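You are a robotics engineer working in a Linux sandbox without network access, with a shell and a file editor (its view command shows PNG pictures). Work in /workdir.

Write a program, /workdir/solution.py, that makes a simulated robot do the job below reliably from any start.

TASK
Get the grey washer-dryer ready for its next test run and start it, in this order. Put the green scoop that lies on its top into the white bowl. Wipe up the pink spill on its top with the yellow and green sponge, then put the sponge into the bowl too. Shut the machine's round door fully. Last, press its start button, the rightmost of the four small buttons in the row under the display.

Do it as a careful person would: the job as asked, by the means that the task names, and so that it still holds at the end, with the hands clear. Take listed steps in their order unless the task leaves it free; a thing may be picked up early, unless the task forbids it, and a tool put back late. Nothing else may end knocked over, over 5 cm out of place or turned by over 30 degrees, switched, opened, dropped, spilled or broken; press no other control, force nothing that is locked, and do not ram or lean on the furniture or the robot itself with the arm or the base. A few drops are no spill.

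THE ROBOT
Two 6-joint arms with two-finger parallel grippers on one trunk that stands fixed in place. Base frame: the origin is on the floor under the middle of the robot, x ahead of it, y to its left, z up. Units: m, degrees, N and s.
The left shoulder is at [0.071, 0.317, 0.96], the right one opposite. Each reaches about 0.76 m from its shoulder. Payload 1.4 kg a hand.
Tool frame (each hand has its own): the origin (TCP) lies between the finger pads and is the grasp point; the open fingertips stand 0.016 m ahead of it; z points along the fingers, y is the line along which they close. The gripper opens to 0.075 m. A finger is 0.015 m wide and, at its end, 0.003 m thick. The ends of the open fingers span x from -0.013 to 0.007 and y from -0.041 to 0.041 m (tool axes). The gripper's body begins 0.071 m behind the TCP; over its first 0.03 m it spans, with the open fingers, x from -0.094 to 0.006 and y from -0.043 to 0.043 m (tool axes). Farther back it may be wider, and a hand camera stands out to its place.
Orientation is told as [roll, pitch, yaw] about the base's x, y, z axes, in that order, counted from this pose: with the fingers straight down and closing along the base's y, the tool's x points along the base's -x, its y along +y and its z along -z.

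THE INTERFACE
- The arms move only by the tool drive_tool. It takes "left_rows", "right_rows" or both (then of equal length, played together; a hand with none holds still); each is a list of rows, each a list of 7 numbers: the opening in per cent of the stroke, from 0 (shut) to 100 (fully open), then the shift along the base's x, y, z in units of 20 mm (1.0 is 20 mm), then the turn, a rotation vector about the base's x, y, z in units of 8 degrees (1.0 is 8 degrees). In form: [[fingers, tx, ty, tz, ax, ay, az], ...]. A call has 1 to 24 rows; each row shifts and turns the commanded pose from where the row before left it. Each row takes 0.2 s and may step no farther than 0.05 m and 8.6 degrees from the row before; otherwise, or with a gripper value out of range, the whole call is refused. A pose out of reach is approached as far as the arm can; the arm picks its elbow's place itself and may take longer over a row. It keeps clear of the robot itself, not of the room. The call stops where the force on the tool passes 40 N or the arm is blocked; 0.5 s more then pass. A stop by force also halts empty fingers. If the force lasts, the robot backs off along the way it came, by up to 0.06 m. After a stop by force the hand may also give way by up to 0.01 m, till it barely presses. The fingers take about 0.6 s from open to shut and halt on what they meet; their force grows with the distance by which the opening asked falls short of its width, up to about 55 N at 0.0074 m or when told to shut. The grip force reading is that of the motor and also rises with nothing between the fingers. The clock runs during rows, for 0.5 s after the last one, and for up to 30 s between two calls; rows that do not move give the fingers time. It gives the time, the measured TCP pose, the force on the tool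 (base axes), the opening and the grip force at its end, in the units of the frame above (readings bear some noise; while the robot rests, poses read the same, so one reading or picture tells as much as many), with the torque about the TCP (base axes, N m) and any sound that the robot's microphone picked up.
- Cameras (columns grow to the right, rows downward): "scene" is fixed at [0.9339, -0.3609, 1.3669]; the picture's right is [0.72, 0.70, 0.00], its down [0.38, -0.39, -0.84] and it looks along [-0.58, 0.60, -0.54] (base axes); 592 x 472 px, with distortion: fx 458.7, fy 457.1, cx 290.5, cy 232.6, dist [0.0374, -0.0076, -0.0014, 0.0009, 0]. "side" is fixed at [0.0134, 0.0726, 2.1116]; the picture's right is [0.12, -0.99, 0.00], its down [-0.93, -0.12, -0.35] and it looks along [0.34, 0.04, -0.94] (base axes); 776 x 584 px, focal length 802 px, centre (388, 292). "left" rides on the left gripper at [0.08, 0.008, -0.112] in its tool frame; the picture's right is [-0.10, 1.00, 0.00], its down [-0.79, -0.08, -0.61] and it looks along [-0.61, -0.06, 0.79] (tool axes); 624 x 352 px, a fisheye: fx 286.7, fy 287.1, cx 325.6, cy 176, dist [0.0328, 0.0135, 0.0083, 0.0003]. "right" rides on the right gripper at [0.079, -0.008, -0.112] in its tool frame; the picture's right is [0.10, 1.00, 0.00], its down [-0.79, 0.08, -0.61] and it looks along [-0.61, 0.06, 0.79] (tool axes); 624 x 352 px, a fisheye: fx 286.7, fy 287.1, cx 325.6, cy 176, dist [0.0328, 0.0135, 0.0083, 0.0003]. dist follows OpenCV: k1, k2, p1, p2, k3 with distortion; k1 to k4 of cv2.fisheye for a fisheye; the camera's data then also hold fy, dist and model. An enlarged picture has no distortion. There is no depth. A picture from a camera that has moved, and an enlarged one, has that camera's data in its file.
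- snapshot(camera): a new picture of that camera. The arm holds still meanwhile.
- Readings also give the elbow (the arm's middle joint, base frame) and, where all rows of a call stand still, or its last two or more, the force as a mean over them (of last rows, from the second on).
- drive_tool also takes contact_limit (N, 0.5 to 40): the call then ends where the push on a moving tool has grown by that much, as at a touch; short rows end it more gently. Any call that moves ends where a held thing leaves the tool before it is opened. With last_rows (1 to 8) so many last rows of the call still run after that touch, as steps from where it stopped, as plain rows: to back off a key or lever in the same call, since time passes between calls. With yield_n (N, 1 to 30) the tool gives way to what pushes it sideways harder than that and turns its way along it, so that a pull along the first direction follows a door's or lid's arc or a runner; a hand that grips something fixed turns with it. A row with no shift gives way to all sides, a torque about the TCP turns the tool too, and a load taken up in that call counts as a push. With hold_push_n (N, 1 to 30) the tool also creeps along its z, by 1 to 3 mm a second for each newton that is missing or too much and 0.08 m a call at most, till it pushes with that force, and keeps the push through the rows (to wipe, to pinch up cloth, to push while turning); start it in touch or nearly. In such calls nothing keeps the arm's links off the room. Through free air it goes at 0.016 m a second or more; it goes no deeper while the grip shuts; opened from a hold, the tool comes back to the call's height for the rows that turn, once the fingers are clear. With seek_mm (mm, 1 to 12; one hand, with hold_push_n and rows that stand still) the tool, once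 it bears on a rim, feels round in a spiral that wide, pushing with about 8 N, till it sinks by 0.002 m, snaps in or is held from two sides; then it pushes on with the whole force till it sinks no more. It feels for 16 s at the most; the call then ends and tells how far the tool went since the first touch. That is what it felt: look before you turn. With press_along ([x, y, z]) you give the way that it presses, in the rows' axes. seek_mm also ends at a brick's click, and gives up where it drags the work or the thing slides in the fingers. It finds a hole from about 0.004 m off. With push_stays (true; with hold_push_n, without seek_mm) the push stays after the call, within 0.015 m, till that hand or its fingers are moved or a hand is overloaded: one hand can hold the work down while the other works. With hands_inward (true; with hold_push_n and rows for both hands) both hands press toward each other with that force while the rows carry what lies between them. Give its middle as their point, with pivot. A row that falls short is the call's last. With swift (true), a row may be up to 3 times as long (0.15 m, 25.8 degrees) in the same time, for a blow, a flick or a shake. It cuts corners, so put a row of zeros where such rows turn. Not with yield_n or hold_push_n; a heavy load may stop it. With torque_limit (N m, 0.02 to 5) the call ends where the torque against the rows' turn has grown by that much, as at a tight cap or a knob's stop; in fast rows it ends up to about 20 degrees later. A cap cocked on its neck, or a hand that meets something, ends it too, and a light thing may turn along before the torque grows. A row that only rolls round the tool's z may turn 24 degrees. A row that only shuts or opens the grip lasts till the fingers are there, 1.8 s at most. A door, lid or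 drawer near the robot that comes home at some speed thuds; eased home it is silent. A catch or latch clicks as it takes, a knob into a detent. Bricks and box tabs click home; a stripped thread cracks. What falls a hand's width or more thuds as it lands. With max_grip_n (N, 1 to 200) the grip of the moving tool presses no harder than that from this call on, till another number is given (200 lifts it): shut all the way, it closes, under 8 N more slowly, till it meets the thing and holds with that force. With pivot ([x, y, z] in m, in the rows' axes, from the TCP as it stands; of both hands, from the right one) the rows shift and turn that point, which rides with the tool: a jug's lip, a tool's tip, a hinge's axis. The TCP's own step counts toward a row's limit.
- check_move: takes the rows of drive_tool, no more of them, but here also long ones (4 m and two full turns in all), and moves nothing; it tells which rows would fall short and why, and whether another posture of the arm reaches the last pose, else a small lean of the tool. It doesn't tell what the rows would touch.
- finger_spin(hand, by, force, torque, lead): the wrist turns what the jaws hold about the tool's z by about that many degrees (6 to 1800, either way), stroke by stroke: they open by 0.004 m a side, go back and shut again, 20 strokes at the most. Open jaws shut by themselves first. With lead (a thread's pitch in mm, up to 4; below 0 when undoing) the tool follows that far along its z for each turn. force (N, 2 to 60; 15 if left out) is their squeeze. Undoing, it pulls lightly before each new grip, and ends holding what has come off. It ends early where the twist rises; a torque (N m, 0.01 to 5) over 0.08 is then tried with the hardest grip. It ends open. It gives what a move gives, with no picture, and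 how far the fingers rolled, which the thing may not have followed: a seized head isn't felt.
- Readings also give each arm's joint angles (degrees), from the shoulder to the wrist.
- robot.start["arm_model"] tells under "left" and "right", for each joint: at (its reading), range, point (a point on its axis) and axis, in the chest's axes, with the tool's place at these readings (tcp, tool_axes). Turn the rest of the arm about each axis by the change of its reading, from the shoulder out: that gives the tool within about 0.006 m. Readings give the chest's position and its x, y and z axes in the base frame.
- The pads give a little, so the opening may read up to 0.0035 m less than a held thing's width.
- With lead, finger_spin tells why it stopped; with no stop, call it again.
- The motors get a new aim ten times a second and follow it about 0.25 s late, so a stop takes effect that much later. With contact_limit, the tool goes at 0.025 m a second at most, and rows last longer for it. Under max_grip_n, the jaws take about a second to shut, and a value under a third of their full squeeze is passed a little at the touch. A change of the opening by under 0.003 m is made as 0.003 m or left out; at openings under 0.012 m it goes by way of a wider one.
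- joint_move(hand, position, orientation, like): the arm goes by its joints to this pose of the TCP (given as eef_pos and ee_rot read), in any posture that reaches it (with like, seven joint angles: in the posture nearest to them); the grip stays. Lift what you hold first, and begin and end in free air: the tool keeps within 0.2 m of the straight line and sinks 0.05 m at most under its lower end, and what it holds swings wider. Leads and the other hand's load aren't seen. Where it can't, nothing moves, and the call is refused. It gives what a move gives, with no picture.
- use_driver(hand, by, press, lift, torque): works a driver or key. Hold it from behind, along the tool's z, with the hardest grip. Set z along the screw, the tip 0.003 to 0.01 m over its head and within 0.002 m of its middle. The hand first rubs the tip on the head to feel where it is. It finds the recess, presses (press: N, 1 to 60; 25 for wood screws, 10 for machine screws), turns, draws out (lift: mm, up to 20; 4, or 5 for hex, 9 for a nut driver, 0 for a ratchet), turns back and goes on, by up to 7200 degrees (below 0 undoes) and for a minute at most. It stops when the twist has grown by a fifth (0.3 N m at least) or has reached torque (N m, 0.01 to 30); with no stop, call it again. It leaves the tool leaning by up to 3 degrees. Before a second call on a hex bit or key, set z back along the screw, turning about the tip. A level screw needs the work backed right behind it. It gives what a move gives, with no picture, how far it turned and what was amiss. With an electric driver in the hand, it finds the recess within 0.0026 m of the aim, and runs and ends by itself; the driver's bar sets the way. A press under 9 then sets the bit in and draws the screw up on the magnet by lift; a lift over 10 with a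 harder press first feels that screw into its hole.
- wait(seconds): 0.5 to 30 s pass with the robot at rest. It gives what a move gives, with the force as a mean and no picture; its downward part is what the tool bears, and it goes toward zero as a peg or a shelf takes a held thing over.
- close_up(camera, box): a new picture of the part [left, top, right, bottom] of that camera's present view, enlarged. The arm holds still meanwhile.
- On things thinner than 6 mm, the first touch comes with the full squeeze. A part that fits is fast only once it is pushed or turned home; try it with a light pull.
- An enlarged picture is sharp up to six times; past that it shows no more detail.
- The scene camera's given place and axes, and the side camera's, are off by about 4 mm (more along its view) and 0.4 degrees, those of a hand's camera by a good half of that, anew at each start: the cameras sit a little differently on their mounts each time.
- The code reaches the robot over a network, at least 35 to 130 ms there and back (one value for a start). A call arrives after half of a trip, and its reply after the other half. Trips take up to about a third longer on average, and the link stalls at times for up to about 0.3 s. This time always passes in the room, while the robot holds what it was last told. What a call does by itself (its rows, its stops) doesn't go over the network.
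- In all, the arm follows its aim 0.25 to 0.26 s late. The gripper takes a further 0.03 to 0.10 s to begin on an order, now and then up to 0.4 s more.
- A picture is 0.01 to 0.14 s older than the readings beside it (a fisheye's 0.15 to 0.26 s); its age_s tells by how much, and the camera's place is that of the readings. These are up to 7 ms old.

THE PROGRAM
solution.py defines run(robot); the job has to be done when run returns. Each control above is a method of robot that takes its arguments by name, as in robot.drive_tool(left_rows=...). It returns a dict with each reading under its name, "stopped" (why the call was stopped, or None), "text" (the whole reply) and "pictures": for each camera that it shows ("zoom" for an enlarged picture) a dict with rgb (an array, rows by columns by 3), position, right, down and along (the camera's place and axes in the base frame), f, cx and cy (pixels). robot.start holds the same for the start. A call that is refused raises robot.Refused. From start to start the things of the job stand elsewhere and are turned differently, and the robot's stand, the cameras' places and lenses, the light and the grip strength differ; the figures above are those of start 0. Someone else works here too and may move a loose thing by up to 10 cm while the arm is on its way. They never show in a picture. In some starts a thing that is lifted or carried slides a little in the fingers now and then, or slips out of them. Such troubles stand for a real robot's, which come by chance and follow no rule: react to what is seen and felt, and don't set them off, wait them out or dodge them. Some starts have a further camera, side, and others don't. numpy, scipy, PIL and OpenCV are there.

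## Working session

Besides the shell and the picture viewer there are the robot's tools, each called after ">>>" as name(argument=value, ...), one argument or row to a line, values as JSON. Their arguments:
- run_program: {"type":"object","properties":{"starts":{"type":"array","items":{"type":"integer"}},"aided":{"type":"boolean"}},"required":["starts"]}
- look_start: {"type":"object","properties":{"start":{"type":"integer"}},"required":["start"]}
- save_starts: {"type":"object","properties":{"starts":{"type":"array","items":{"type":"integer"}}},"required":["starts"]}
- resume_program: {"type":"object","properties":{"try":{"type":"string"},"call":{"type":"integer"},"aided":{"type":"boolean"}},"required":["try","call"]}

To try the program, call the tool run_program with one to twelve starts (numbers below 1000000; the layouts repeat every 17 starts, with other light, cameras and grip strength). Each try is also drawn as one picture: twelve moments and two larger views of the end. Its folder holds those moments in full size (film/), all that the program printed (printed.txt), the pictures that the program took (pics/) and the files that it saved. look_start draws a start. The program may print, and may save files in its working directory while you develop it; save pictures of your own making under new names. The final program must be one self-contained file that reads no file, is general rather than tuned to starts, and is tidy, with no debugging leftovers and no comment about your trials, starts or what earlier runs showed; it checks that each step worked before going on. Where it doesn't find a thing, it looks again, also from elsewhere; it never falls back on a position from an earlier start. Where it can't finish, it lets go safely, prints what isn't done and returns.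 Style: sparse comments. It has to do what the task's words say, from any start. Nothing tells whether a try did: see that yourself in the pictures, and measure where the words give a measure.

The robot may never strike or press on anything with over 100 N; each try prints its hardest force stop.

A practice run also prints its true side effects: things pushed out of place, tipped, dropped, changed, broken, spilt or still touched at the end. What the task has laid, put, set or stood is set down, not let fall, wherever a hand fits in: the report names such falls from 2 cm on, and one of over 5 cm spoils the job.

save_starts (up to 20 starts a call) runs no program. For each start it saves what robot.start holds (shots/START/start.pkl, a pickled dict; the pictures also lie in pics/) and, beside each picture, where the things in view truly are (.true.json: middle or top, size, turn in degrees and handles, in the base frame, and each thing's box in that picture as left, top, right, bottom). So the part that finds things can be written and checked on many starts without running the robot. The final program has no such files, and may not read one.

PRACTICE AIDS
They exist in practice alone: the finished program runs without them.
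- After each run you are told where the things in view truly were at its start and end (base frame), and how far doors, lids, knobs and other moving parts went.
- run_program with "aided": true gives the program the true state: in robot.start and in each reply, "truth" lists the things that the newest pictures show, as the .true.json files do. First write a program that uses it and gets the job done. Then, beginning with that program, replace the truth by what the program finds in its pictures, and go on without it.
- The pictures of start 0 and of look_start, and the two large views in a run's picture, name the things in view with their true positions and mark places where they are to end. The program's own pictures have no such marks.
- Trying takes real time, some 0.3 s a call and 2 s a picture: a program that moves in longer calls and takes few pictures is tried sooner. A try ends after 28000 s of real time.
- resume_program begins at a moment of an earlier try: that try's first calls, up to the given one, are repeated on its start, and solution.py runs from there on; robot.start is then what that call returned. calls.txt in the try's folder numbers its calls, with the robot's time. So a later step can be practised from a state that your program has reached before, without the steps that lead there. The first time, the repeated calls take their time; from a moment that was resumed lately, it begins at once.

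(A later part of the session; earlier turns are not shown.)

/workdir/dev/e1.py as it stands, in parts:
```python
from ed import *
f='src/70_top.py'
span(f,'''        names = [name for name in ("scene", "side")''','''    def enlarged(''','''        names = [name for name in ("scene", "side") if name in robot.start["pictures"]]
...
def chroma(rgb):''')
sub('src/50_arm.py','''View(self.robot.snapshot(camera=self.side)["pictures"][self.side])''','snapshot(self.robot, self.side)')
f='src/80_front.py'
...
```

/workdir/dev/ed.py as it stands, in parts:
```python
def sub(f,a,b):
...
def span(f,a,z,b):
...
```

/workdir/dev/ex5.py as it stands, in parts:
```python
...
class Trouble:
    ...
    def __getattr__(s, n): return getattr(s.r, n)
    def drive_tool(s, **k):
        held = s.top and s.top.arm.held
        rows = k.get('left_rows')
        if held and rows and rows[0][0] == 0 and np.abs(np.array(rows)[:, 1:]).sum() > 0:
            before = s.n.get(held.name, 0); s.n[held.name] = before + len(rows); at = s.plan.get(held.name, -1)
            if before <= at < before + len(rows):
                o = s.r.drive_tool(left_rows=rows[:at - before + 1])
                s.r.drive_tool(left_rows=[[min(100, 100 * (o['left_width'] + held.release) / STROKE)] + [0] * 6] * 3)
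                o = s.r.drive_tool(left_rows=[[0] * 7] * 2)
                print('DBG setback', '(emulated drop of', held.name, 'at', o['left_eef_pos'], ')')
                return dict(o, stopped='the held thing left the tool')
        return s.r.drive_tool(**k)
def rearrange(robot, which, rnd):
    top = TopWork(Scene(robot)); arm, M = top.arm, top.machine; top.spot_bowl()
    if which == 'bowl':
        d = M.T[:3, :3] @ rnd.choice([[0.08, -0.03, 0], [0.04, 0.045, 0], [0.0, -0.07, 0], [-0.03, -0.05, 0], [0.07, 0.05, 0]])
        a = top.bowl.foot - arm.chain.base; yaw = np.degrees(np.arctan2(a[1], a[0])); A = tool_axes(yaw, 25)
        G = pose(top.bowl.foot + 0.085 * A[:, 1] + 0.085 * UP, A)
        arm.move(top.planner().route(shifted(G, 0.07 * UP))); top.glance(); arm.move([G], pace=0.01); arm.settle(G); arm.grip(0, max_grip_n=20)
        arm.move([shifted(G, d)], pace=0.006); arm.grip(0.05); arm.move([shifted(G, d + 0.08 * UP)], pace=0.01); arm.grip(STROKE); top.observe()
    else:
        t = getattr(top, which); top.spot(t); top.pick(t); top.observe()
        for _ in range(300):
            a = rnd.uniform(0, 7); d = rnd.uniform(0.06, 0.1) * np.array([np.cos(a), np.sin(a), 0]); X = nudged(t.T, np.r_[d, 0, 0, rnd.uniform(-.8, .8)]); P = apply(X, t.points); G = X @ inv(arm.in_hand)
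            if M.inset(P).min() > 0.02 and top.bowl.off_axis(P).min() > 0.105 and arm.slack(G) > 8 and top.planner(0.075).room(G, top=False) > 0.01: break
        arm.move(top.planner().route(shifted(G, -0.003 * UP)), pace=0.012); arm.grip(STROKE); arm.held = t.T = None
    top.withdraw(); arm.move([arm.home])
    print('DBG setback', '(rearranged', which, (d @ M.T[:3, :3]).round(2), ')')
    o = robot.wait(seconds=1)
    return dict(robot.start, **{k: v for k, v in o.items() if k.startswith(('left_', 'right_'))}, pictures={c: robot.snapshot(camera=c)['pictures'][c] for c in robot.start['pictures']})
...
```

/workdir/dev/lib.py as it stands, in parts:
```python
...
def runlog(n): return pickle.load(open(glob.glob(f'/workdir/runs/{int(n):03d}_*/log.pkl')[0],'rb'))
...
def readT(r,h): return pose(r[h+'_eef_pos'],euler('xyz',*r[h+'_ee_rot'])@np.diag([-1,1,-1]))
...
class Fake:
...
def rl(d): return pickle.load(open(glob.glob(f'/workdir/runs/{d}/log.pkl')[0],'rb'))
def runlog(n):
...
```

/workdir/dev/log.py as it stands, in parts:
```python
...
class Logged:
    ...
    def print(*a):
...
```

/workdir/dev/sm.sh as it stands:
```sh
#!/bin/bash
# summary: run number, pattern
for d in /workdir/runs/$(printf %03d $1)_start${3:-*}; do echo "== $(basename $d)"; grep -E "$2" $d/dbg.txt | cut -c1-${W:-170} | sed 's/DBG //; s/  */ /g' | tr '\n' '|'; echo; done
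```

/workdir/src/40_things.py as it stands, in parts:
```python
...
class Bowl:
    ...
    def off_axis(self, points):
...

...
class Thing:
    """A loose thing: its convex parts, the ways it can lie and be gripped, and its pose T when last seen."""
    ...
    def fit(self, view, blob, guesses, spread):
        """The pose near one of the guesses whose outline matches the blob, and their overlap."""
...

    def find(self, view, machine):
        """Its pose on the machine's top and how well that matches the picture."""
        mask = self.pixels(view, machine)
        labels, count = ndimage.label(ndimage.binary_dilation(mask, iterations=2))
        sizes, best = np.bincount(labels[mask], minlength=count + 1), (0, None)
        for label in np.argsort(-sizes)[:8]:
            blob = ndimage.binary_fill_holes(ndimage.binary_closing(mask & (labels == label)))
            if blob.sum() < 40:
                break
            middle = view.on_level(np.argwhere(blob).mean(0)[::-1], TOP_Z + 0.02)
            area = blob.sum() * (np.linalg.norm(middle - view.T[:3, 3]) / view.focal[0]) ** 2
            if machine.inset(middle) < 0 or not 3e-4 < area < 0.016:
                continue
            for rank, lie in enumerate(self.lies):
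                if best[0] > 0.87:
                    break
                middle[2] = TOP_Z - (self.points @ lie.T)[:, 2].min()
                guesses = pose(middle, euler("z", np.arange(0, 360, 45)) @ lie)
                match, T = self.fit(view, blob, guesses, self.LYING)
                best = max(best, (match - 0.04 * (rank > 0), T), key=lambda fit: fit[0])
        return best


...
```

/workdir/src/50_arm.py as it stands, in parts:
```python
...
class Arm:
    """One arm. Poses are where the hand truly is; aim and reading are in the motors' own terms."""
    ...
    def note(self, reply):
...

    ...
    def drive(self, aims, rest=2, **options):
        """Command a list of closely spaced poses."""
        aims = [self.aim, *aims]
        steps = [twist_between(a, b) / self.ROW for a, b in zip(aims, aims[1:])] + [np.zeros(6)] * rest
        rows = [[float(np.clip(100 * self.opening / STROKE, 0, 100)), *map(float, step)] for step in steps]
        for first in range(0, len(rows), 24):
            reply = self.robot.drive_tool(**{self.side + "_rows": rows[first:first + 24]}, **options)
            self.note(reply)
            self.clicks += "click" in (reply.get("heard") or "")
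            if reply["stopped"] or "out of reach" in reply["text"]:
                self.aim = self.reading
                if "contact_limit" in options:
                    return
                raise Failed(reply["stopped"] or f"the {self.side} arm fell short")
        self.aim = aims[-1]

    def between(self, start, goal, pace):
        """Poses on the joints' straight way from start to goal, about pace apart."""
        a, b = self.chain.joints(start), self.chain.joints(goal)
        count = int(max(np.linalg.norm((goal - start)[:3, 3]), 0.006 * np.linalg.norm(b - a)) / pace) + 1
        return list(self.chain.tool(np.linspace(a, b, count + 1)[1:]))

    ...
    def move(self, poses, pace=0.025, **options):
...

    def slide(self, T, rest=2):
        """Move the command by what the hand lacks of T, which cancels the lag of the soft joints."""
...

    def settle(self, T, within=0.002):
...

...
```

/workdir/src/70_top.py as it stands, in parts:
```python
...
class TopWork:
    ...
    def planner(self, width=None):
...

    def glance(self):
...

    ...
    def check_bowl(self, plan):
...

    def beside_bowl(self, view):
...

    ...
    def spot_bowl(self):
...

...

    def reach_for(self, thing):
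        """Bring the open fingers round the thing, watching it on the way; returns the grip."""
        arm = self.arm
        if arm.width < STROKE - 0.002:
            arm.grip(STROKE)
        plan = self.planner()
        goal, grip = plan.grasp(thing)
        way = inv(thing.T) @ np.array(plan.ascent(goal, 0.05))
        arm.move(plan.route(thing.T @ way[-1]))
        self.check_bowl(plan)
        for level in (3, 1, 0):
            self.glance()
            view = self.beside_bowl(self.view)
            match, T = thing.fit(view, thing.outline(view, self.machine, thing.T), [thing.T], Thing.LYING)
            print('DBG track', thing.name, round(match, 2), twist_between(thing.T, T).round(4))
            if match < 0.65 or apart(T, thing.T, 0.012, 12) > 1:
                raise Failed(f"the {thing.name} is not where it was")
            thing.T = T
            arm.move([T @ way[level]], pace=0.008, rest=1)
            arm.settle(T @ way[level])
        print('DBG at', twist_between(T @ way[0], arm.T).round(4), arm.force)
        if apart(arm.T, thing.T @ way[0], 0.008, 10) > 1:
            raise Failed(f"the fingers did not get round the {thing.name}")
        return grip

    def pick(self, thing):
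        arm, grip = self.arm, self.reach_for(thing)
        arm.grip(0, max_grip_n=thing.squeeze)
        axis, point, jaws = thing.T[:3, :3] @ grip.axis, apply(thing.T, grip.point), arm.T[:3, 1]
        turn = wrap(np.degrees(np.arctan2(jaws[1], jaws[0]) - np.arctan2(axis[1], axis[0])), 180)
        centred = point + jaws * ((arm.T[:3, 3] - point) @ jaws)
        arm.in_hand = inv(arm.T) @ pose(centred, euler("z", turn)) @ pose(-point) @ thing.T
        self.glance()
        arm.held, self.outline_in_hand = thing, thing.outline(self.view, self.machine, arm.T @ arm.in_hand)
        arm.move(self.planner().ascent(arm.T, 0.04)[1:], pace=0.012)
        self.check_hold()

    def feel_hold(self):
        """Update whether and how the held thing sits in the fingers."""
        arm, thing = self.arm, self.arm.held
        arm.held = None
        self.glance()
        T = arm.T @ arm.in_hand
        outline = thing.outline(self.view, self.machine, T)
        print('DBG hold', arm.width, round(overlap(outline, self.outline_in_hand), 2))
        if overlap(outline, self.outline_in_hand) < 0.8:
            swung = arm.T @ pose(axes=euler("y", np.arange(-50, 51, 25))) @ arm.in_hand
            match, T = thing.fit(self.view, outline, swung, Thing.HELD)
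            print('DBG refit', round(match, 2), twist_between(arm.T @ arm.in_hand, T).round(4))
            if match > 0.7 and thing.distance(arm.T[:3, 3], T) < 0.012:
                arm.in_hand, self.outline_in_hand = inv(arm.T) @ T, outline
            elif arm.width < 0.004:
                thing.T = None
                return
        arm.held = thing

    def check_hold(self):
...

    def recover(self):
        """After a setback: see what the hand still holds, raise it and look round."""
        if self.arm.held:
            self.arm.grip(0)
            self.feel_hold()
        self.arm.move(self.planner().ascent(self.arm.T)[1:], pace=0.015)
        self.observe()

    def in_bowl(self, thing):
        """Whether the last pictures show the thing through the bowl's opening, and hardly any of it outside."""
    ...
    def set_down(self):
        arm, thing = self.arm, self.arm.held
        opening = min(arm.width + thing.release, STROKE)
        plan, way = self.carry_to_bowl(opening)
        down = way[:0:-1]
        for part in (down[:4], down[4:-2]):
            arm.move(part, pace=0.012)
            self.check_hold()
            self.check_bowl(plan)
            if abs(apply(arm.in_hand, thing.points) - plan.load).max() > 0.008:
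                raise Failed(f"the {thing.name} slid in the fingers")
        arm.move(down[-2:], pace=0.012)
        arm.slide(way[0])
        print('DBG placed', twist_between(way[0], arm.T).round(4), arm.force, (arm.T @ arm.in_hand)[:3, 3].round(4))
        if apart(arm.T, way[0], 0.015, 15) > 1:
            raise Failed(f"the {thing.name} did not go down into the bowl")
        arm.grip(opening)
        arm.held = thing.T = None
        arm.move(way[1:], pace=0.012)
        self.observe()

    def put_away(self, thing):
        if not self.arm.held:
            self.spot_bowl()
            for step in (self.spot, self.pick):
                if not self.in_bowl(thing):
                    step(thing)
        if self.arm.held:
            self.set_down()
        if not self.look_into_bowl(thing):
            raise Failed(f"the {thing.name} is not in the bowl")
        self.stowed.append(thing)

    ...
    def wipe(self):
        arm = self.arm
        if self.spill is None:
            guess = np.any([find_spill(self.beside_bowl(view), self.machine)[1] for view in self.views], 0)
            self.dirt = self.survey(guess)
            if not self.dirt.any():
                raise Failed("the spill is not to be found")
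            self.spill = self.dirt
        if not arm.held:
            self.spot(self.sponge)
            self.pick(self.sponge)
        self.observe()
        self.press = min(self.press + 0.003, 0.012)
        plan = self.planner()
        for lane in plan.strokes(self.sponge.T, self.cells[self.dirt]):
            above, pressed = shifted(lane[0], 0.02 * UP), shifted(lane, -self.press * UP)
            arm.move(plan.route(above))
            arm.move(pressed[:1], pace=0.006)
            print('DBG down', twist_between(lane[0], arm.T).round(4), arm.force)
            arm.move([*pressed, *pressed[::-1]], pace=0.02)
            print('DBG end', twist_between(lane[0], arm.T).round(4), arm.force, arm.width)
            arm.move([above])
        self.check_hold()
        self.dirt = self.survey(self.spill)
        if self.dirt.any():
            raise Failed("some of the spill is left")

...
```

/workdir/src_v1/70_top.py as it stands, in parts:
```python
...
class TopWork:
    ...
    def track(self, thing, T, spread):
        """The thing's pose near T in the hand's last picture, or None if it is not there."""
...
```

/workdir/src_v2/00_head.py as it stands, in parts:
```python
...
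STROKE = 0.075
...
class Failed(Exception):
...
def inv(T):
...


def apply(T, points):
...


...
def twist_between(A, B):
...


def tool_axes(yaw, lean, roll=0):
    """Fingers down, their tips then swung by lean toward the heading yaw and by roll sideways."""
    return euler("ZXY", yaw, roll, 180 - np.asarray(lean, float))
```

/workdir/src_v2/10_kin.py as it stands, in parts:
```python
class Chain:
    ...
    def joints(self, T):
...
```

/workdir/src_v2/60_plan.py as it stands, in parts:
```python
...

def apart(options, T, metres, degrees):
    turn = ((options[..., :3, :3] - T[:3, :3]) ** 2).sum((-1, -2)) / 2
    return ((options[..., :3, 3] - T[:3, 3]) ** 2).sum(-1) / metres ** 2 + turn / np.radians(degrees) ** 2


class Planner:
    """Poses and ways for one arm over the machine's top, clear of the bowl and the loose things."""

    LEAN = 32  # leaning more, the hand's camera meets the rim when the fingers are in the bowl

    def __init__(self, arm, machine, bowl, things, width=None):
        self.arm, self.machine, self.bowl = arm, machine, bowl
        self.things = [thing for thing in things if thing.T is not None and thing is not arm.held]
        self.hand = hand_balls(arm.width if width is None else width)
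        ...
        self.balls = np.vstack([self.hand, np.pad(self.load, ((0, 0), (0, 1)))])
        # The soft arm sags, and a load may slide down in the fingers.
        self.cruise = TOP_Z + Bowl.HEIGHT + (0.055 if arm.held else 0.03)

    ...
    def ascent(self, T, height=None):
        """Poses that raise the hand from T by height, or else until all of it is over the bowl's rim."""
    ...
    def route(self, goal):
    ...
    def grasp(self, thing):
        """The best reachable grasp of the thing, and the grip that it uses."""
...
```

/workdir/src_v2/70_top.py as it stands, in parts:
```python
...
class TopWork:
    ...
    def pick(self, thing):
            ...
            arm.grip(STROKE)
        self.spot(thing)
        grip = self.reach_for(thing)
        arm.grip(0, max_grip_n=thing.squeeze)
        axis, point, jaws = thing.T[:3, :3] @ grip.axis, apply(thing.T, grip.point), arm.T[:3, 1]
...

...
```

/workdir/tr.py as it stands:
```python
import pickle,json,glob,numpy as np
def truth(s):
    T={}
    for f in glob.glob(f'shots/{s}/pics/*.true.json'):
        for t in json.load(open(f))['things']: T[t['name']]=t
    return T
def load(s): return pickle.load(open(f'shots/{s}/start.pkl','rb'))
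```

View /workdir/pics/m.png

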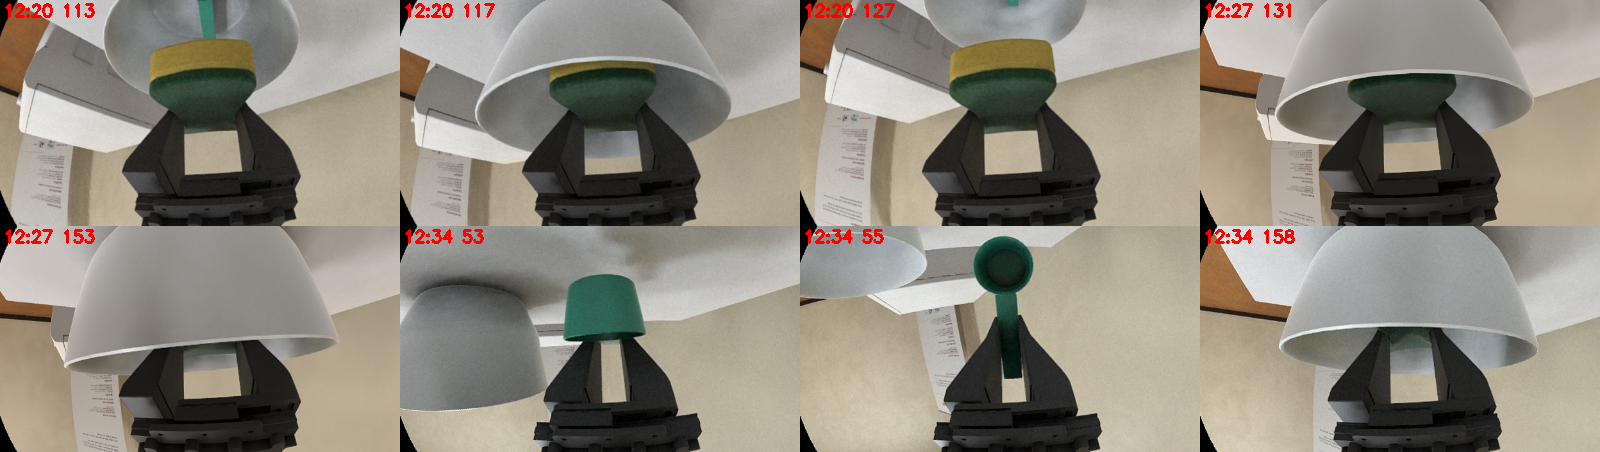

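```bash
cd /workdir/dev && cat > e3.py <<'E'
from ed import *
f='src/70_top.py'
span(f,'''        down = way[:0:-1]''','''        arm.slide(way[0])''','''        down = way[:0:-1]
        arm.move(down[:4], pace=0.012)
        self.check_hold()
        if abs(apply(arm.in_hand, thing.points) - plan.load).max() > 0.008:
            raise Failed(f"the {thing.name} slid in the fingers")
        self.check_bowl(plan)
        arm.move(down[4:], pace=0.012)
''')
sub(f,'''        arm.held = thing.T = None
        arm.move(way[1:]''','''        arm.held, thing.T, thing.retakes = None, None, 0
        arm.move(way[1:]''')
sub(f,'''                thing.T = None
                return''','''                thing.T, thing.retakes = None, 2
                return''')
span(f,'''    def put_away(''','''        if self.arm.held:
            self.set_down()''','''    def put_away(self, thing):
        """Set the thing down in the bowl; one that has fallen in is taken up again where the hand can get at it."""
        if not self.arm.held:
            self.spot_bowl()
            if thing.retakes > 0 or not self.in_bowl(thing):
                thing.retakes -= 1
                self.pick(thing)
''')
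sub(f,'''        arm, grip = self.arm, self.reach_for(thing)
''','''        self.spot(thing)
        arm, grip = self.arm, self.reach_for(thing)
''')
sub(f,'''            self.spot(self.sponge)
''','')
span(f,'''    def reach_for(''','''        print('DBG at\'''','''    def track(self, thing):
        self.glance()
        view = self.beside_bowl(self.view)
        outline = thing.outline(view, self.machine, thing.T)
        if outline.any() or not self.bowl.holds(thing.T[:3, 3]):
            match, T = thing.fit(view, outline, [thing.T], Thing.LYING)
            print('DBG track', thing.name, round(match, 2), twist_between(thing.T, T).round(4))
            if match < 0.65 or apart(T, thing.T, 0.012, 12) > 1:
                raise Failed(f"the {thing.name} is not where it was")
            thing.T = T

    def reach_for(self, thing):
        """Bring the open fingers round the thing, watching it on the way; returns the grip."""
        arm = self.arm
        if arm.width < STROKE - 0.002:
            arm.grip(STROKE)
        plan = self.planner()
        goal, grip = plan.grasp(thing)
        way = inv(thing.T) @ np.array(plan.ascent(goal, 0.05))
        arm.move(plan.route(thing.T @ way[-1]))
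        self.check_bowl(plan)
        for level in (3, 1, 0):
            self.track(thing)
            arm.move([thing.T @ way[level]], pace=0.008, rest=1)
            arm.settle(thing.T @ way[level])
''')
sub(f,"twist_between(T @ way[0], arm.T).round(4), arm.force)\n        if apart(arm.T, thing","twist_between(thing.T @ way[0], arm.T).round(4), arm.force)\n        if apart(arm.T, thing")
sub(f,'thing.find(self.beside_bowl(view), self.machine)','self.sighting(thing, view)')
sub(f,'thing.find(self.beside_bowl(self.view), self.machine)','self.sighting(thing, self.view)')
sub(f,'''    def spot(self, thing):''','''    def sighting(self, thing, view):
        return thing.find(self.beside_bowl(view), self.machine, self.bowl)

    def spot(self, thing):''')
f='src/40_things.py'
sub(f,'''    def distance(self, points):
        r, h''','''    def holds(self, point):
        return self.off_axis(point) < 0.07

    def distance(self, points):
        r, h''')
sub(f,'''    HELD = ''','''    HEAPED = np.array([0.03, 0.03, 0.01, 0.15, 0.15, 1.0])
    HELD = ''')
sub(f,'''        self.T = None

''','''        self.T, self.retakes = None, 0

''')
sub(f,'def find(self, view, machine):','def find(self, view, machine, bowl):')
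sub(f,'guesses, self.LYING)','guesses, self.HEAPED if bowl.holds(middle) else self.LYING)')
sub('src/60_plan.py','(0.055 if arm.held','(0.065 if arm.held')
sub('src/60_plan.py','a load may slide down','a load may slide or swing down')
E
python3 e3.py; cat > m1.py <<'E'
SEED = 0
def MODE(r): return dict(scoop=r.randrange(38, 52), sponge=r.randrange(205, 235), mislead=r.choice(['scoop', 'sponge']))
E
cd .. && ./mk.sh 1 "dev/m1.py dev/ex5.py"
```

```text
(no output)
```

>>> run_program(
  starts=[19,20,27],
)

```text
start 19: the program ran to its end; ended at 337 s after 220 calls; force stops 0; side effects: scoop was dropped, not set down; powder scoop was let fall 15 cm into its place; picture: runs/013_start19/film.png
truly, at the start (base frame, m): powder scoop middle [0.651, 0.51, 0.866], turned -45.0 degrees; weighing bowl middle [0.626, 0.337, 0.902], turned -45.0 degrees; sponge middle [0.393, 0.528, 0.868]; grey washer-dryer door middle [0.338, 0.228, 0.552], turned to 25.0 degrees (shut 0.0, open 135.0); grey washer-dryer start button middle [0.44, 0.249, 0.784], slid to -0.0 (shut 0.0, open 0.002); grey washer-dryer program dial middle [0.312, 0.363, 0.797], turned to 45.0 degrees (shut 0.0, open 315.0); grey washer-dryer prewash button middle [0.416, 0.273, 0.784], slid to -0.0 (shut 0.0, open 0.002); slim washer temperature dial middle [-0.149, 0.881, 0.762], turned to 30.0 degrees (shut -90.0, open 90.0)
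truly, at the end (base frame, m): powder scoop middle [0.622, 0.333, 0.864], turned 7.0 degrees; weighing bowl middle [0.627, 0.337, 0.902], turned -45.0 degrees; sponge middle [0.638, 0.342, 0.889]; grey washer-dryer door middle [0.338, 0.228, 0.552], turned to 25.0 degrees (shut 0.0, open 135.0); grey washer-dryer start button middle [0.44, 0.249, 0.784], slid to -0.0 (shut 0.0, open 0.002); grey washer-dryer power button middle [0.28, 0.408, 0.817], slid to -0.0 (shut 0.0, open 0.002); grey washer-dryer program dial middle [0.312, 0.363, 0.797], turned to 45.0 degrees (shut 0.0, open 315.0); grey washer-dryer delay button middle [0.367, 0.321, 0.784], slid to -0.0 (shut 0.0, open 0.002); masking tape strip middle [0.401, 0.289, 0.831], turned -45.0 degrees; grey washer-dryer rinse plus button middle [0.392, 0.297, 0.784], slid to -0.0 (shut 0.0, open 0.002)
truly, parts that move: grey washer-dryer door turns from 0 (shut) to 135 (open) degrees: 25 at the start, 25 to 25 on the way, 25 at the end; grey washer-dryer start button slides from 0 (shut) to 2 (open) mm: -0 at the start, -0 to -0 on the way, -0 at the end; grey washer-dryer program dial turns from 0 (shut) to 315 (open) degrees: 45 at the start, 45 to 45 on the way, 45 at the end; grey washer-dryer prewash button slides from 0 (shut) to 2 (open) mm: -0 at the start, -0 to -0 on the way, -0 at the end; slim washer temperature dial turns from -90 (shut) to 90 (open) degrees: 30 at the start, 30 to 30 on the way, 30 at the end; grey washer-dryer power button slides from 0 (shut) to 2 (open) mm: -0 at the start, -0 to -0 on the way, -0 at the end; grey washer-dryer delay button slides from 0 (shut) to 2 (open) mm: -0 at the start, -0 to -0 on the way, -0 at the end; grey washer-dryer rinse plus button slides from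 0 (shut) to 2 (open) mm: -0 at the start, -0 to -0 on the way, -0 at the end
DBG setback the scoop is not where it was
DBG setback (emulated drop of scoop at [0.6334, 0.3368, 1.0344] )
DBG setback the held thing left the tool
DBG setback the scoop slipped out of the fingers
DBG setback (emulated drop of sponge at [0.4399, 0.497, 1.0654] )
DBG setback the held thing left the tool

start 20: the program ran to its end; ended at 294 s after 200 calls; force stops 0; side effects: scoop was dropped, not set down; sponge was dropped, not set down; powder scoop was let fall 12 cm into its place; sponge was let fall 14 cm into its place; picture: runs/013_start20/film.png
truly, at the start (base frame, m): powder scoop middle [0.581, 0.51, 0.866], turned -45.0 degrees; weighing bowl middle [0.556, 0.337, 0.902], turned -45.0 degrees; sponge middle [0.322, 0.528, 0.868]; grey washer-dryer door middle [0.267, 0.228, 0.552], turned to 25.0 degrees (shut 0.0, open 135.0); grey washer-dryer start button middle [0.369, 0.249, 0.784], slid to -0.0 (shut 0.0, open 0.002); grey washer-dryer power button middle [0.209, 0.408, 0.817], slid to -0.0 (shut 0.0, open 0.002); grey washer-dryer program dial middle [0.241, 0.363, 0.797], turned to 45.0 degrees (shut 0.0, open 315.0); grey washer-dryer delay button middle [0.297, 0.321, 0.784], slid to -0.0 (shut 0.0, open 0.002); masking tape strip middle [0.33, 0.289, 0.831], turned -45.0 degrees; grey washer-dryer rinse plus button middle [0.321, 0.297, 0.784], slid to -0.0 (shut 0.0, open 0.002); grey washer-dryer prewash button middle [0.345, 0.273, 0.784], slid to -0.0 (shut 0.0, open 0.002)
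truly, at the end (base frame, m): powder scoop middle [0.55, 0.344, 0.864], turned -17.0 degrees; weighing bowl middle [0.557, 0.337, 0.902], turned -45.0 degrees; sponge middle [0.568, 0.339, 0.889]; grey washer-dryer door middle [0.267, 0.228, 0.552], turned to 25.0 degrees (shut 0.0, open 135.0); grey washer-dryer start button middle [0.369, 0.249, 0.784], slid to -0.0 (shut 0.0, open 0.002); grey washer-dryer power button middle [0.209, 0.408, 0.817], slid to -0.0 (shut 0.0, open 0.002); grey washer-dryer program dial middle [0.241, 0.363, 0.797], turned to 45.0 degrees (shut 0.0, open 315.0); grey washer-dryer delay button middle [0.297, 0.321, 0.784], slid to -0.0 (shut 0.0, open 0.002); slim washer power button middle [-0.108, 0.781, 0.801], slid to -0.0 (shut 0.0, open 0.002); masking tape strip middle [0.33, 0.289, 0.831], turned -45.0 degrees; grey washer-dryer rinse plus button middle [0.321, 0.297, 0.784], slid to -0.0 (shut 0.0, open 0.002); grey washer-dryer prewash button middle [0.345, 0.273, 0.784], slid to -0.0 (shut 0.0, open 0.002)
truly, parts that move: grey washer-dryer door turns from 0 (shut) to 135 (open) degrees: 25 at the start, 25 to 25 on the way, 25 at the end; grey washer-dryer start button slides from 0 (shut) to 2 (open) mm: -0 at the start, -0 to -0 on the way, -0 at the end; grey washer-dryer power button slides from 0 (shut) to 2 (open) mm: -0 at the start, -0 to -0 on the way, -0 at the end; grey washer-dryer program dial turns from 0 (shut) to 315 (open) degrees: 45 at the start, 45 to 45 on the way, 45 at the end; grey washer-dryer delay button slides from 0 (shut) to 2 (open) mm: -0 at the start, -0 to -0 on the way, -0 at the end; grey washer-dryer rinse plus button slides from 0 (shut) to 2 (open) mm: -0 at the start, -0 to -0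 on the way, -0 at the end; grey washer-dryer prewash button slides from 0 (shut) to 2 (open) mm: -0 at the start, -0 to -0 on the way, -0 at the end; grey washer-dryer spin dial turns from -90 (shut) to 90 (open) degrees: 30 at the start, 30 to 30 on the way, 30 at the end
DBG setback (emulated drop of scoop at [0.5632, 0.3398, 1.0072] )
DBG setback the held thing left the tool
DBG setback the sponge is not where it was
DBG setback (emulated drop of sponge at [0.5579, 0.3379, 1.0494] )
DBG setback the held thing left the tool
DBG setback the sponge is not where it was
DBG setback the sponge is not where it was

start 27: the program ran to its end; ended at 368 s after 214 calls; force stops 0; side effects: scoop was dropped, not set down; powder scoop was let fall 11 cm into its place; picture: runs/013_start27/film.png
truly, at the start (base frame, m): powder scoop middle [0.687, 0.474, 0.866], turned -45.0 degrees; weighing bowl middle [0.662, 0.301, 0.902], turned -45.0 degrees; sponge middle [0.429, 0.492, 0.868]; grey washer-dryer door middle [0.373, 0.192, 0.552], turned to 25.0 degrees (shut 0.0, open 135.0); grey washer-dryer start button middle [0.475, 0.213, 0.784], slid to -0.0 (shut 0.0, open 0.002); grey washer-dryer power button middle [0.315, 0.373, 0.817], slid to -0.0 (shut 0.0, open 0.002); grey washer-dryer program dial middle [0.347, 0.327, 0.797], turned to 45.0 degrees (shut 0.0, open 315.0); grey washer-dryer delay button middle [0.403, 0.285, 0.784], slid to -0.0 (shut 0.0, open 0.002); grey washer-dryer rinse plus button middle [0.427, 0.261, 0.784], slid to -0.0 (shut 0.0, open 0.002); masking tape strip middle [0.436, 0.254, 0.831], turned -45.0 degrees; slim washer temperature dial middle [-0.113, 0.846, 0.762], turned to 30.0 degrees (shut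 -90.0, open 90.0); grey washer-dryer prewash button middle [0.451, 0.237, 0.784], slid to -0.0 (shut 0.0, open 0.002)
truly, at the end (base frame, m): powder scoop middle [0.645, 0.321, 0.871], turned 9.0 degrees; weighing bowl middle [0.652, 0.307, 0.902], turned -48.0 degrees; sponge middle [0.646, 0.297, 0.901]; grey washer-dryer door middle [0.373, 0.192, 0.552], turned to 25.0 degrees (shut 0.0, open 135.0); grey washer-dryer start button middle [0.475, 0.213, 0.784], slid to -0.0 (shut 0.0, open 0.002); grey washer-dryer power button middle [0.315, 0.373, 0.817], slid to -0.0 (shut 0.0, open 0.002); grey washer-dryer program dial middle [0.347, 0.327, 0.797], turned to 45.0 degrees (shut 0.0, open 315.0); grey washer-dryer delay button middle [0.403, 0.285, 0.784], slid to -0.0 (shut 0.0, open 0.002); slim washer temperature dial middle [-0.113, 0.846, 0.762], turned to 30.0 degrees (shut -90.0, open 90.0)
truly, parts that move: grey washer-dryer door turns from 0 (shut) to 135 (open) degrees: 25 at the start, 25 to 25 on the way, 25 at the end; grey washer-dryer start button slides from 0 (shut) to 2 (open) mm: -0 at the start, -0 to -0 on the way, -0 at the end; grey washer-dryer power button slides from 0 (shut) to 2 (open) mm: -0 at the start, -0 to -0 on the way, -0 at the end; grey washer-dryer program dial turns from 0 (shut) to 315 (open) degrees: 45 at the start, 45 to 45 on the way, 45 at the end; grey washer-dryer delay button slides from 0 (shut) to 2 (open) mm: -0 at the start, -0 to -0 on the way, -0 at the end; grey washer-dryer rinse plus button slides from 0 (shut) to 2 (open) mm: -0 at the start, -0 to -0 on the way, -0 at the end; slim washer temperature dial turns from -90 (shut) to 90 (open) degrees: 30 at the start, 30 to 30 on the way, 30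 at the end; grey washer-dryer prewash button slides from 0 (shut) to 2 (open) mm: -0 at the start, -0 to -0 on the way, -0 at the end
DBG setback the scoop is not where it was
DBG setback (emulated drop of scoop at [0.666, 0.3098, 1.0043] )
DBG setback the held thing left the tool
DBG setback (emulated drop of sponge at [0.5436, 0.4522, 0.883] )
DBG setback the held thing left the tool
DBG setback the left arm fell short
```

```bash
cd /workdir && W=62 dev/sm.sh 13 'hold|setback|placed|track| at '
```

```text
== 013_start19
10 track scoop 0.95 [ 0.02 -0.0321 0.0013 0. 0. |10 setback the scoop is not where it was|22 track scoop 0.92 [-0.0012 0.0015 0.0011 0. 0. |25 track scoop 0.95 [-0.0013 0.0017 0.0002 0. 0. |28 track scoop 0.94 [ 0.0014 0.0002 -0.001 0. 0. |30 at [ 0.0002 0.0002 0.0011 -0.0015 -0.0019 0.0019] [-|34 hold 0.0151 0.99|36 hold 0.0151 0.95|40 hold 0.0151 0.99|46 setback (emulated drop of scoop at [0.6334, 0.3368, 1.0|46 setback the held thing left the tool|48 hold 0.0008 0.0|62 track scoop 1.0 [ 0.0006 -0.0041 0. 0. 0. |66 track scoop 1.0 [ 0.0002 -0.0011 0. 0. -0. |72 at [ 0.0003 0.0007 -0.0007 0.0021 -0.0037 0.0044] [6|76 hold 0.0 0.0|76 setback the scoop slipped out of the fingers|90 track scoop 1.0 [ 0.0005 -0.0031 0. 0. 0. |93 track scoop 1.0 [ 0.0001 -0.0009 0. -0. 0. |99 at [-0.0001 -0.0004 -0.0012 -0.0013 0.0006 0.0004] [ |103 hold 0.0151 0.0|105 hold 0.0151 0.0|109 hold 0.0151 0.99|114 hold 0.0151 0.99|118 placed [-0.0006 0.0004 0.0035 0.0027 -0.0009 -0.002|135 track sponge 0.97 [-0.0007 0.001 -0.0004 0. 0.|139 track sponge 0.97 [ 0.0012 -0.0012 -0.001 0. 0.|142 track sponge 0.96 [ 0.0011 -0.0014 -0. 0. 0.|144 at [-0.0013 -0.0005 -0.0008 -0.0006 0.0021 0.002 ] [|148 hold 0.0418 0.87|164 hold 0.0418 0.84|171 setback (emulated drop of sponge at [0.4399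, 0.497, 1.|171 setback the held thing left the tool|173 hold 0.0 0.0|186 track sponge 0.97 [-0.0001 0.0006 -0.0012 0. 0.|188 track sponge 0.97 [ 0.0005 0.0002 -0.0002 0. 0.|191 track sponge 0.97 [-0.0001 0.0002 -0.0002 0. 0.|193 at [ 0.0005 0.0001 0.0003 0.0025 -0.0003 0.0024] [|197 hold 0.0416 0.89|200 hold 0.0416 0.9|204 hold 0.0416 0.86|209 hold 0.0416 0.9|213 placed [ 0.0057 0.0024 0.0087 0.0085 -0.0301 0.004|
== 013_start20
10 track scoop 0.95 [-0.0028 0.0012 0.0018 0. 0. |13 track scoop 0.95 [ 0.0006 0. -0.0009 0. 0. |17 track scoop 0.96 [ 0.0012 -0.0006 -0.001 0. 0. |22 at [-0.0001 -0.0006 -0.0022 -0.0061 0.0047 0.0028] [-|26 hold 0.0154 0.98|28 hold 0.0154 0.97|32 hold 0.0154 0.98|38 setback (emulated drop of scoop at [0.5632, 0.3398, 1.0|38 setback the held thing left the tool|40 hold 0.0 0.0|53 track scoop 1.0 [-0.0003 0.002 -0. -0. -0. |56 track scoop 1.0 [ 0. 0.0001 -0. 0. 0. |67 at [ 0.0007 -0.0001 0.0004 0.0012 -0.0029 0.0007] [ |71 hold 0.015 0.0|73 hold 0.015 0.0|77 hold 0.015 0.99|82 hold 0.015 0.99|87 placed [ 0.0015 -0.0005 0.0046 0.0016 -0.0104 -0.003 |104 track sponge 0.97 [ 0.0277 -0.0312 -0.0006 0. 0.|104 setback the sponge is not where it was|116 track sponge 0.97 [-0.0009 0.0011 0.0001 0. 0.|119 track sponge 0.97 [ 0.0022 -0.0025 -0.0013 0. 0.|123 track sponge 0.95 [ 0.0009 -0.001 -0.0004 0. 0.|126 at [-0.0001 -0.001 -0.0011 -0.0073 -0.0061 -0.0005] [|130 hold 0.0419 0.86|146 hold 0.0419 0.84|152 hold 0.0419 0.87|157 hold 0.0419 0.86|163 setback (emulated drop of sponge at [0.5579, 0.3379, 1|163 setback the held thing left the tool|165 hold 0.0 0.0|179 track sponge 0.86 [ 0.0053 -0.0009 0.0059 -0. -0.|179 setback the sponge is not where it was|193 track sponge 0.88 [-0.001 0.0091 0.0077 -0. -0.|193 setback the sponge is not where it was|
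== 013_start27
10 track scoop 0.96 [ 0.023 -0.0386 0.0002 0. 0. |10 setback the scoop is not where it was|22 track scoop 0.92 [-0.0035 0.0016 0.0005 0. 0. |27 track scoop 0.95 [-0.0003 -0.001 -0.0005 0. 0. |30 track scoop 0.92 [-0. 0.0006 -0.0004 0. 0. |32 at [-0. -0.0014 -0.0003 -0.0022 0.0031 0.0005] [3|36 hold 0.0151 0.98|38 hold 0.0151 0.96|42 hold 0.0151 0.97|47 hold 0.0151 0.97|52 setback (emulated drop of scoop at [0.666, 0.3098, 1.00|52 setback the held thing left the tool|54 hold 0.0 0.0|68 track scoop 1.0 [-0. 0.0005 -0. 0. 0. |74 track scoop 1.0 [0. 0. 0. 0. 0. 0.]|80 at [ 0.001 -0.0009 -0.0008 -0.0056 0.0028 -0.0003] [6|84 hold 0.0153 0.0|86 hold 0.0153 0.0|90 hold 0.0153 0.98|95 hold 0.0153 0.99|99 placed [ 0. 0.0006 0.0008 -0.0011 -0.0007 -0.0024|116 track sponge 0.97 [-0.0011 0.0001 -0.0004 0. 0.|118 track sponge 0.97 [ 0.0015 -0.0011 -0.0007 0. 0.|120 track sponge 0.95 [ 0.0008 -0.0018 -0.0004 0. 0.|123 at [ 0.0004 -0.0007 -0.0015 -0.0035 -0.0001 -0.0005] [|127 hold 0.0412 0.86|143 setback (emulated drop of sponge at [0.5436, 0.4522, 0|143 setback the held thing left the tool|145 hold 0.0441 0.9|166 hold 0.0351 0.83|172 hold 0.0349 0.81|177 hold 0.0349 0.82|182 hold 0.0349 0.82|186 placed [ 0.0033 -0.0055 0.0071 -0.0068 -0.034 -0.001|187 setback the left arm fell short|189 hold 0.0061 0.0|194 hold 0.0059 0.29|198 hold 0.0059 0.96|203 hold 0.0059 0.99|207 placed [-0.0036 0.0023 -0.0032 -0.001 0.0013 -0.002|
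```

```bash
cd /workdir && python3 - <<'E'
import sys; sys.path.insert(0,'dev')
from lib import *
L=runlog('13:27')
for c in (185,186,187): print(c,len(L[c][1]['left_rows']),[l for l in L[c][2]['text'].split('\n') if not l.startswith(('right','chest'))])
arm=Arm(Fake(L[0][2]),'left'); print(arm.chain.limits.T); print([arm.chain.joints(readT(L[c][2],'left')).round() for c in (185,186,187)])
import collections,re
C=collections.Counter()
for d in glob.glob('runs/01*'):
    for n,k,r in rl(os.path.basename(d)):
        if n=='drive_tool': C[re.sub(r'-?[\d.]+','#',r['text'].split('\n')[0])[:230]]+=1
for k,v in C.most_common(): print(v,k)
E
```

```text
185 20 ['time: 313.1', 'left_eef_pos: [0.6503, 0.2956, 0.9191]', 'left_ee_rot: [-4.8, -38.5, 8.7]', 'left_contact_force: [-2.3, 0.1, 1.5]', 'left_mean force: [-3.76, 0.39, 1.53]', 'left_ft_torque: [-0.01, 0.12, -0.05]', 'left_width: 0.0351', 'left_finger_force: 9.1', 'left_joint angles: [0.1, 49.8, 0.0, 53.2, 38.2, 90.8, 6.9]', 'left_elbow: [0.2818, 0.2989, 1.131]', "left joints allow a turn about the tool's z of: [120.0, -110.0]"]
186 6 ['time: 314.9', 'left_eef_pos: [0.666, 0.2994, 0.9115]', 'left_ee_rot: [-4.2, -38.2, 8.7]', 'left_contact_force: [-8.4, -0.1, 1.2]', 'left_mean force: [-10.56, -0.3, 1.24]', 'left_ft_torque: [-0.01, -0.02, -0.01]', 'left_width: 0.0351', 'left_finger_force: 9.8', 'left_joint angles: [-0.1, 56.4, 0.0, 42.6, 42.6, 91.1, 6.8]', 'left_elbow: [0.3001, 0.3, 1.1058]', "left joints allow a turn about the tool's z of: [120.0, -110.0]"]
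187 6 ['time: 316.6', 'left_eef_pos: [0.6705, 0.2973, 0.9209]', 'left_ee_rot: [-4.8, -39.6, 8.9]', 'left_contact_force: [-5.1, -1.5, -0.7]', 'left_mean force: [-5.97, -0.03, -1.26]', 'left_ft_torque: [0.02, -0.04, 0.0]', 'left_width: 0.075', 'left_finger_force: 0.1', 'left_joint angles: [0.0, 56.1, 0.0, 41.7, 42.4, 90.8, 6.8]', 'left_elbow: [0.2987, 0.3001, 1.1067]', "left hand out of reach, approached as far as the arm can: row 1 (row 1: the arm can't take that pose from this posture; short by 0.0 m and 5.0 degrees)", "left joints allow a turn about the tool's z of: [120.0, -110.0]"]
[[-173.      -88.       14.      -74.2398  -88.     -118.    ]
 [ 148.      118.      161.2398  101.7602   88.      118.    ]]
[array([-0., 50., 39., 52., -1., -7.]), array([ 0., 56., 29., 56., -1., -7.]), array([-0., 56., 28., 56., -1., -7.])]
1460 time: #
```

```bash
cd /workdir/dev && cat > e4.py <<'E'
from ed import *
f='src/70_top.py'
sub(f,'arm.held, thing.T, thing.retakes = None, None, 0','arm.held = thing.T = None')
sub(f,'thing.T, thing.retakes = None, 2','thing.T = None')
span(f,'''    def put_away(''','''        if self.arm.held:
            self.set_down()''','''    def put_away(self, thing):
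        if not self.arm.held:
            self.spot_bowl()
            for step in (self.spot, self.pick):
                if not self.in_bowl(thing):
                    step(thing)
''')
sub(f,'''        self.spot(thing)
        arm, grip =''','''        arm, grip =''')
sub(f,'''            self.pick(self.sponge)
''','''            self.spot(self.sponge)
            self.pick(self.sponge)
''')
span(f,'''        outline = thing.outline(view, self.machine, thing.T)''','''    def reach_for(''','''        match, T = thing.fit(view, thing.outline(view, self.machine, thing.T), [thing.T], Thing.LYING)
        print('DBG track', thing.name, round(match, 2), twist_between(thing.T, T).round(4))
        if match < 0.65 or apart(T, thing.T, 0.012, 12) > 1:
            raise Failed(f"the {thing.name} is not where it was")
        thing.T = T

''')
sub(f,'self.machine, self.bowl)\n\n    def spot','self.machine)\n\n    def spot')
sub(f,'self.press + 0.003, 0.012)','self.press + 0.003, 0.018)')
f='src/40_things.py'
sub(f,'''    def holds(self, point):
        return self.off_axis(point) < 0.07

''','')
sub(f,'''    HEAPED = np.array([0.03, 0.03, 0.01, 0.15, 0.15, 1.0])
''','')
sub(f,'self.T, self.retakes = None, 0','self.T = None')
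sub(f,'def find(self, view, machine, bowl):','def find(self, view, machine):')
sub(f,'self.HEAPED if bowl.holds(middle) else self.LYING','self.LYING')
f='src/50_arm.py'
span(f,'''        aims = [self.aim, *aims]
        steps''','''    def between(''','''        aims = aims + (aims or [self.aim])[-1:] * rest
        fingers = float(np.clip(100 * self.opening / STROKE, 0, 100))
        for first in range(0, len(aims), 24):
            part = [self.aim, *aims[first:first + 24]]
            rows = [[fingers, *map(float, twist_between(a, b) / self.ROW)] for a, b in zip(part, part[1:])]
            reply = self.robot.drive_tool(**{self.side + "_rows": rows}, **options)
            self.note(reply)
            self.clicks += "click" in (reply.get("heard") or "")
            fell_short = "out of reach" in reply["text"]
            self.aim = self.reading if reply["stopped"] or fell_short else part[-1]
            if reply["stopped"] and "contact_limit" not in options:
                raise Failed(reply["stopped"])
            if fell_short and apart(self.reading, part[-1], 0.025, 10) > 1:
                raise Failed(f"the {self.side} arm fell short")

''')
s=open('/workdir/src/60_plan.py').read(); i=s.index('def apart('); j=s.index('class Planner'); ap=s[i:j]; open('/workdir/src/60_plan.py','w').write(s[:i]+s[j:])
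sub('src/00_head.py','def tool_axes(',ap+'def tool_axes(')
E
python3 e4.py; cat > m1.py <<'E'
SEED = 1
def MODE(r): return dict(move=r.choice(['scoop', 'sponge', 'bowl', 'bowl', 'scoop']))
E
sed -i 's/top.spot(t); top.pick(t)/top.spot(t); top.pick(t)/' ex5.py; cd .. && ./mk.sh 1 "dev/m1.py dev/ex5.py"
```

```text
(no output)
```

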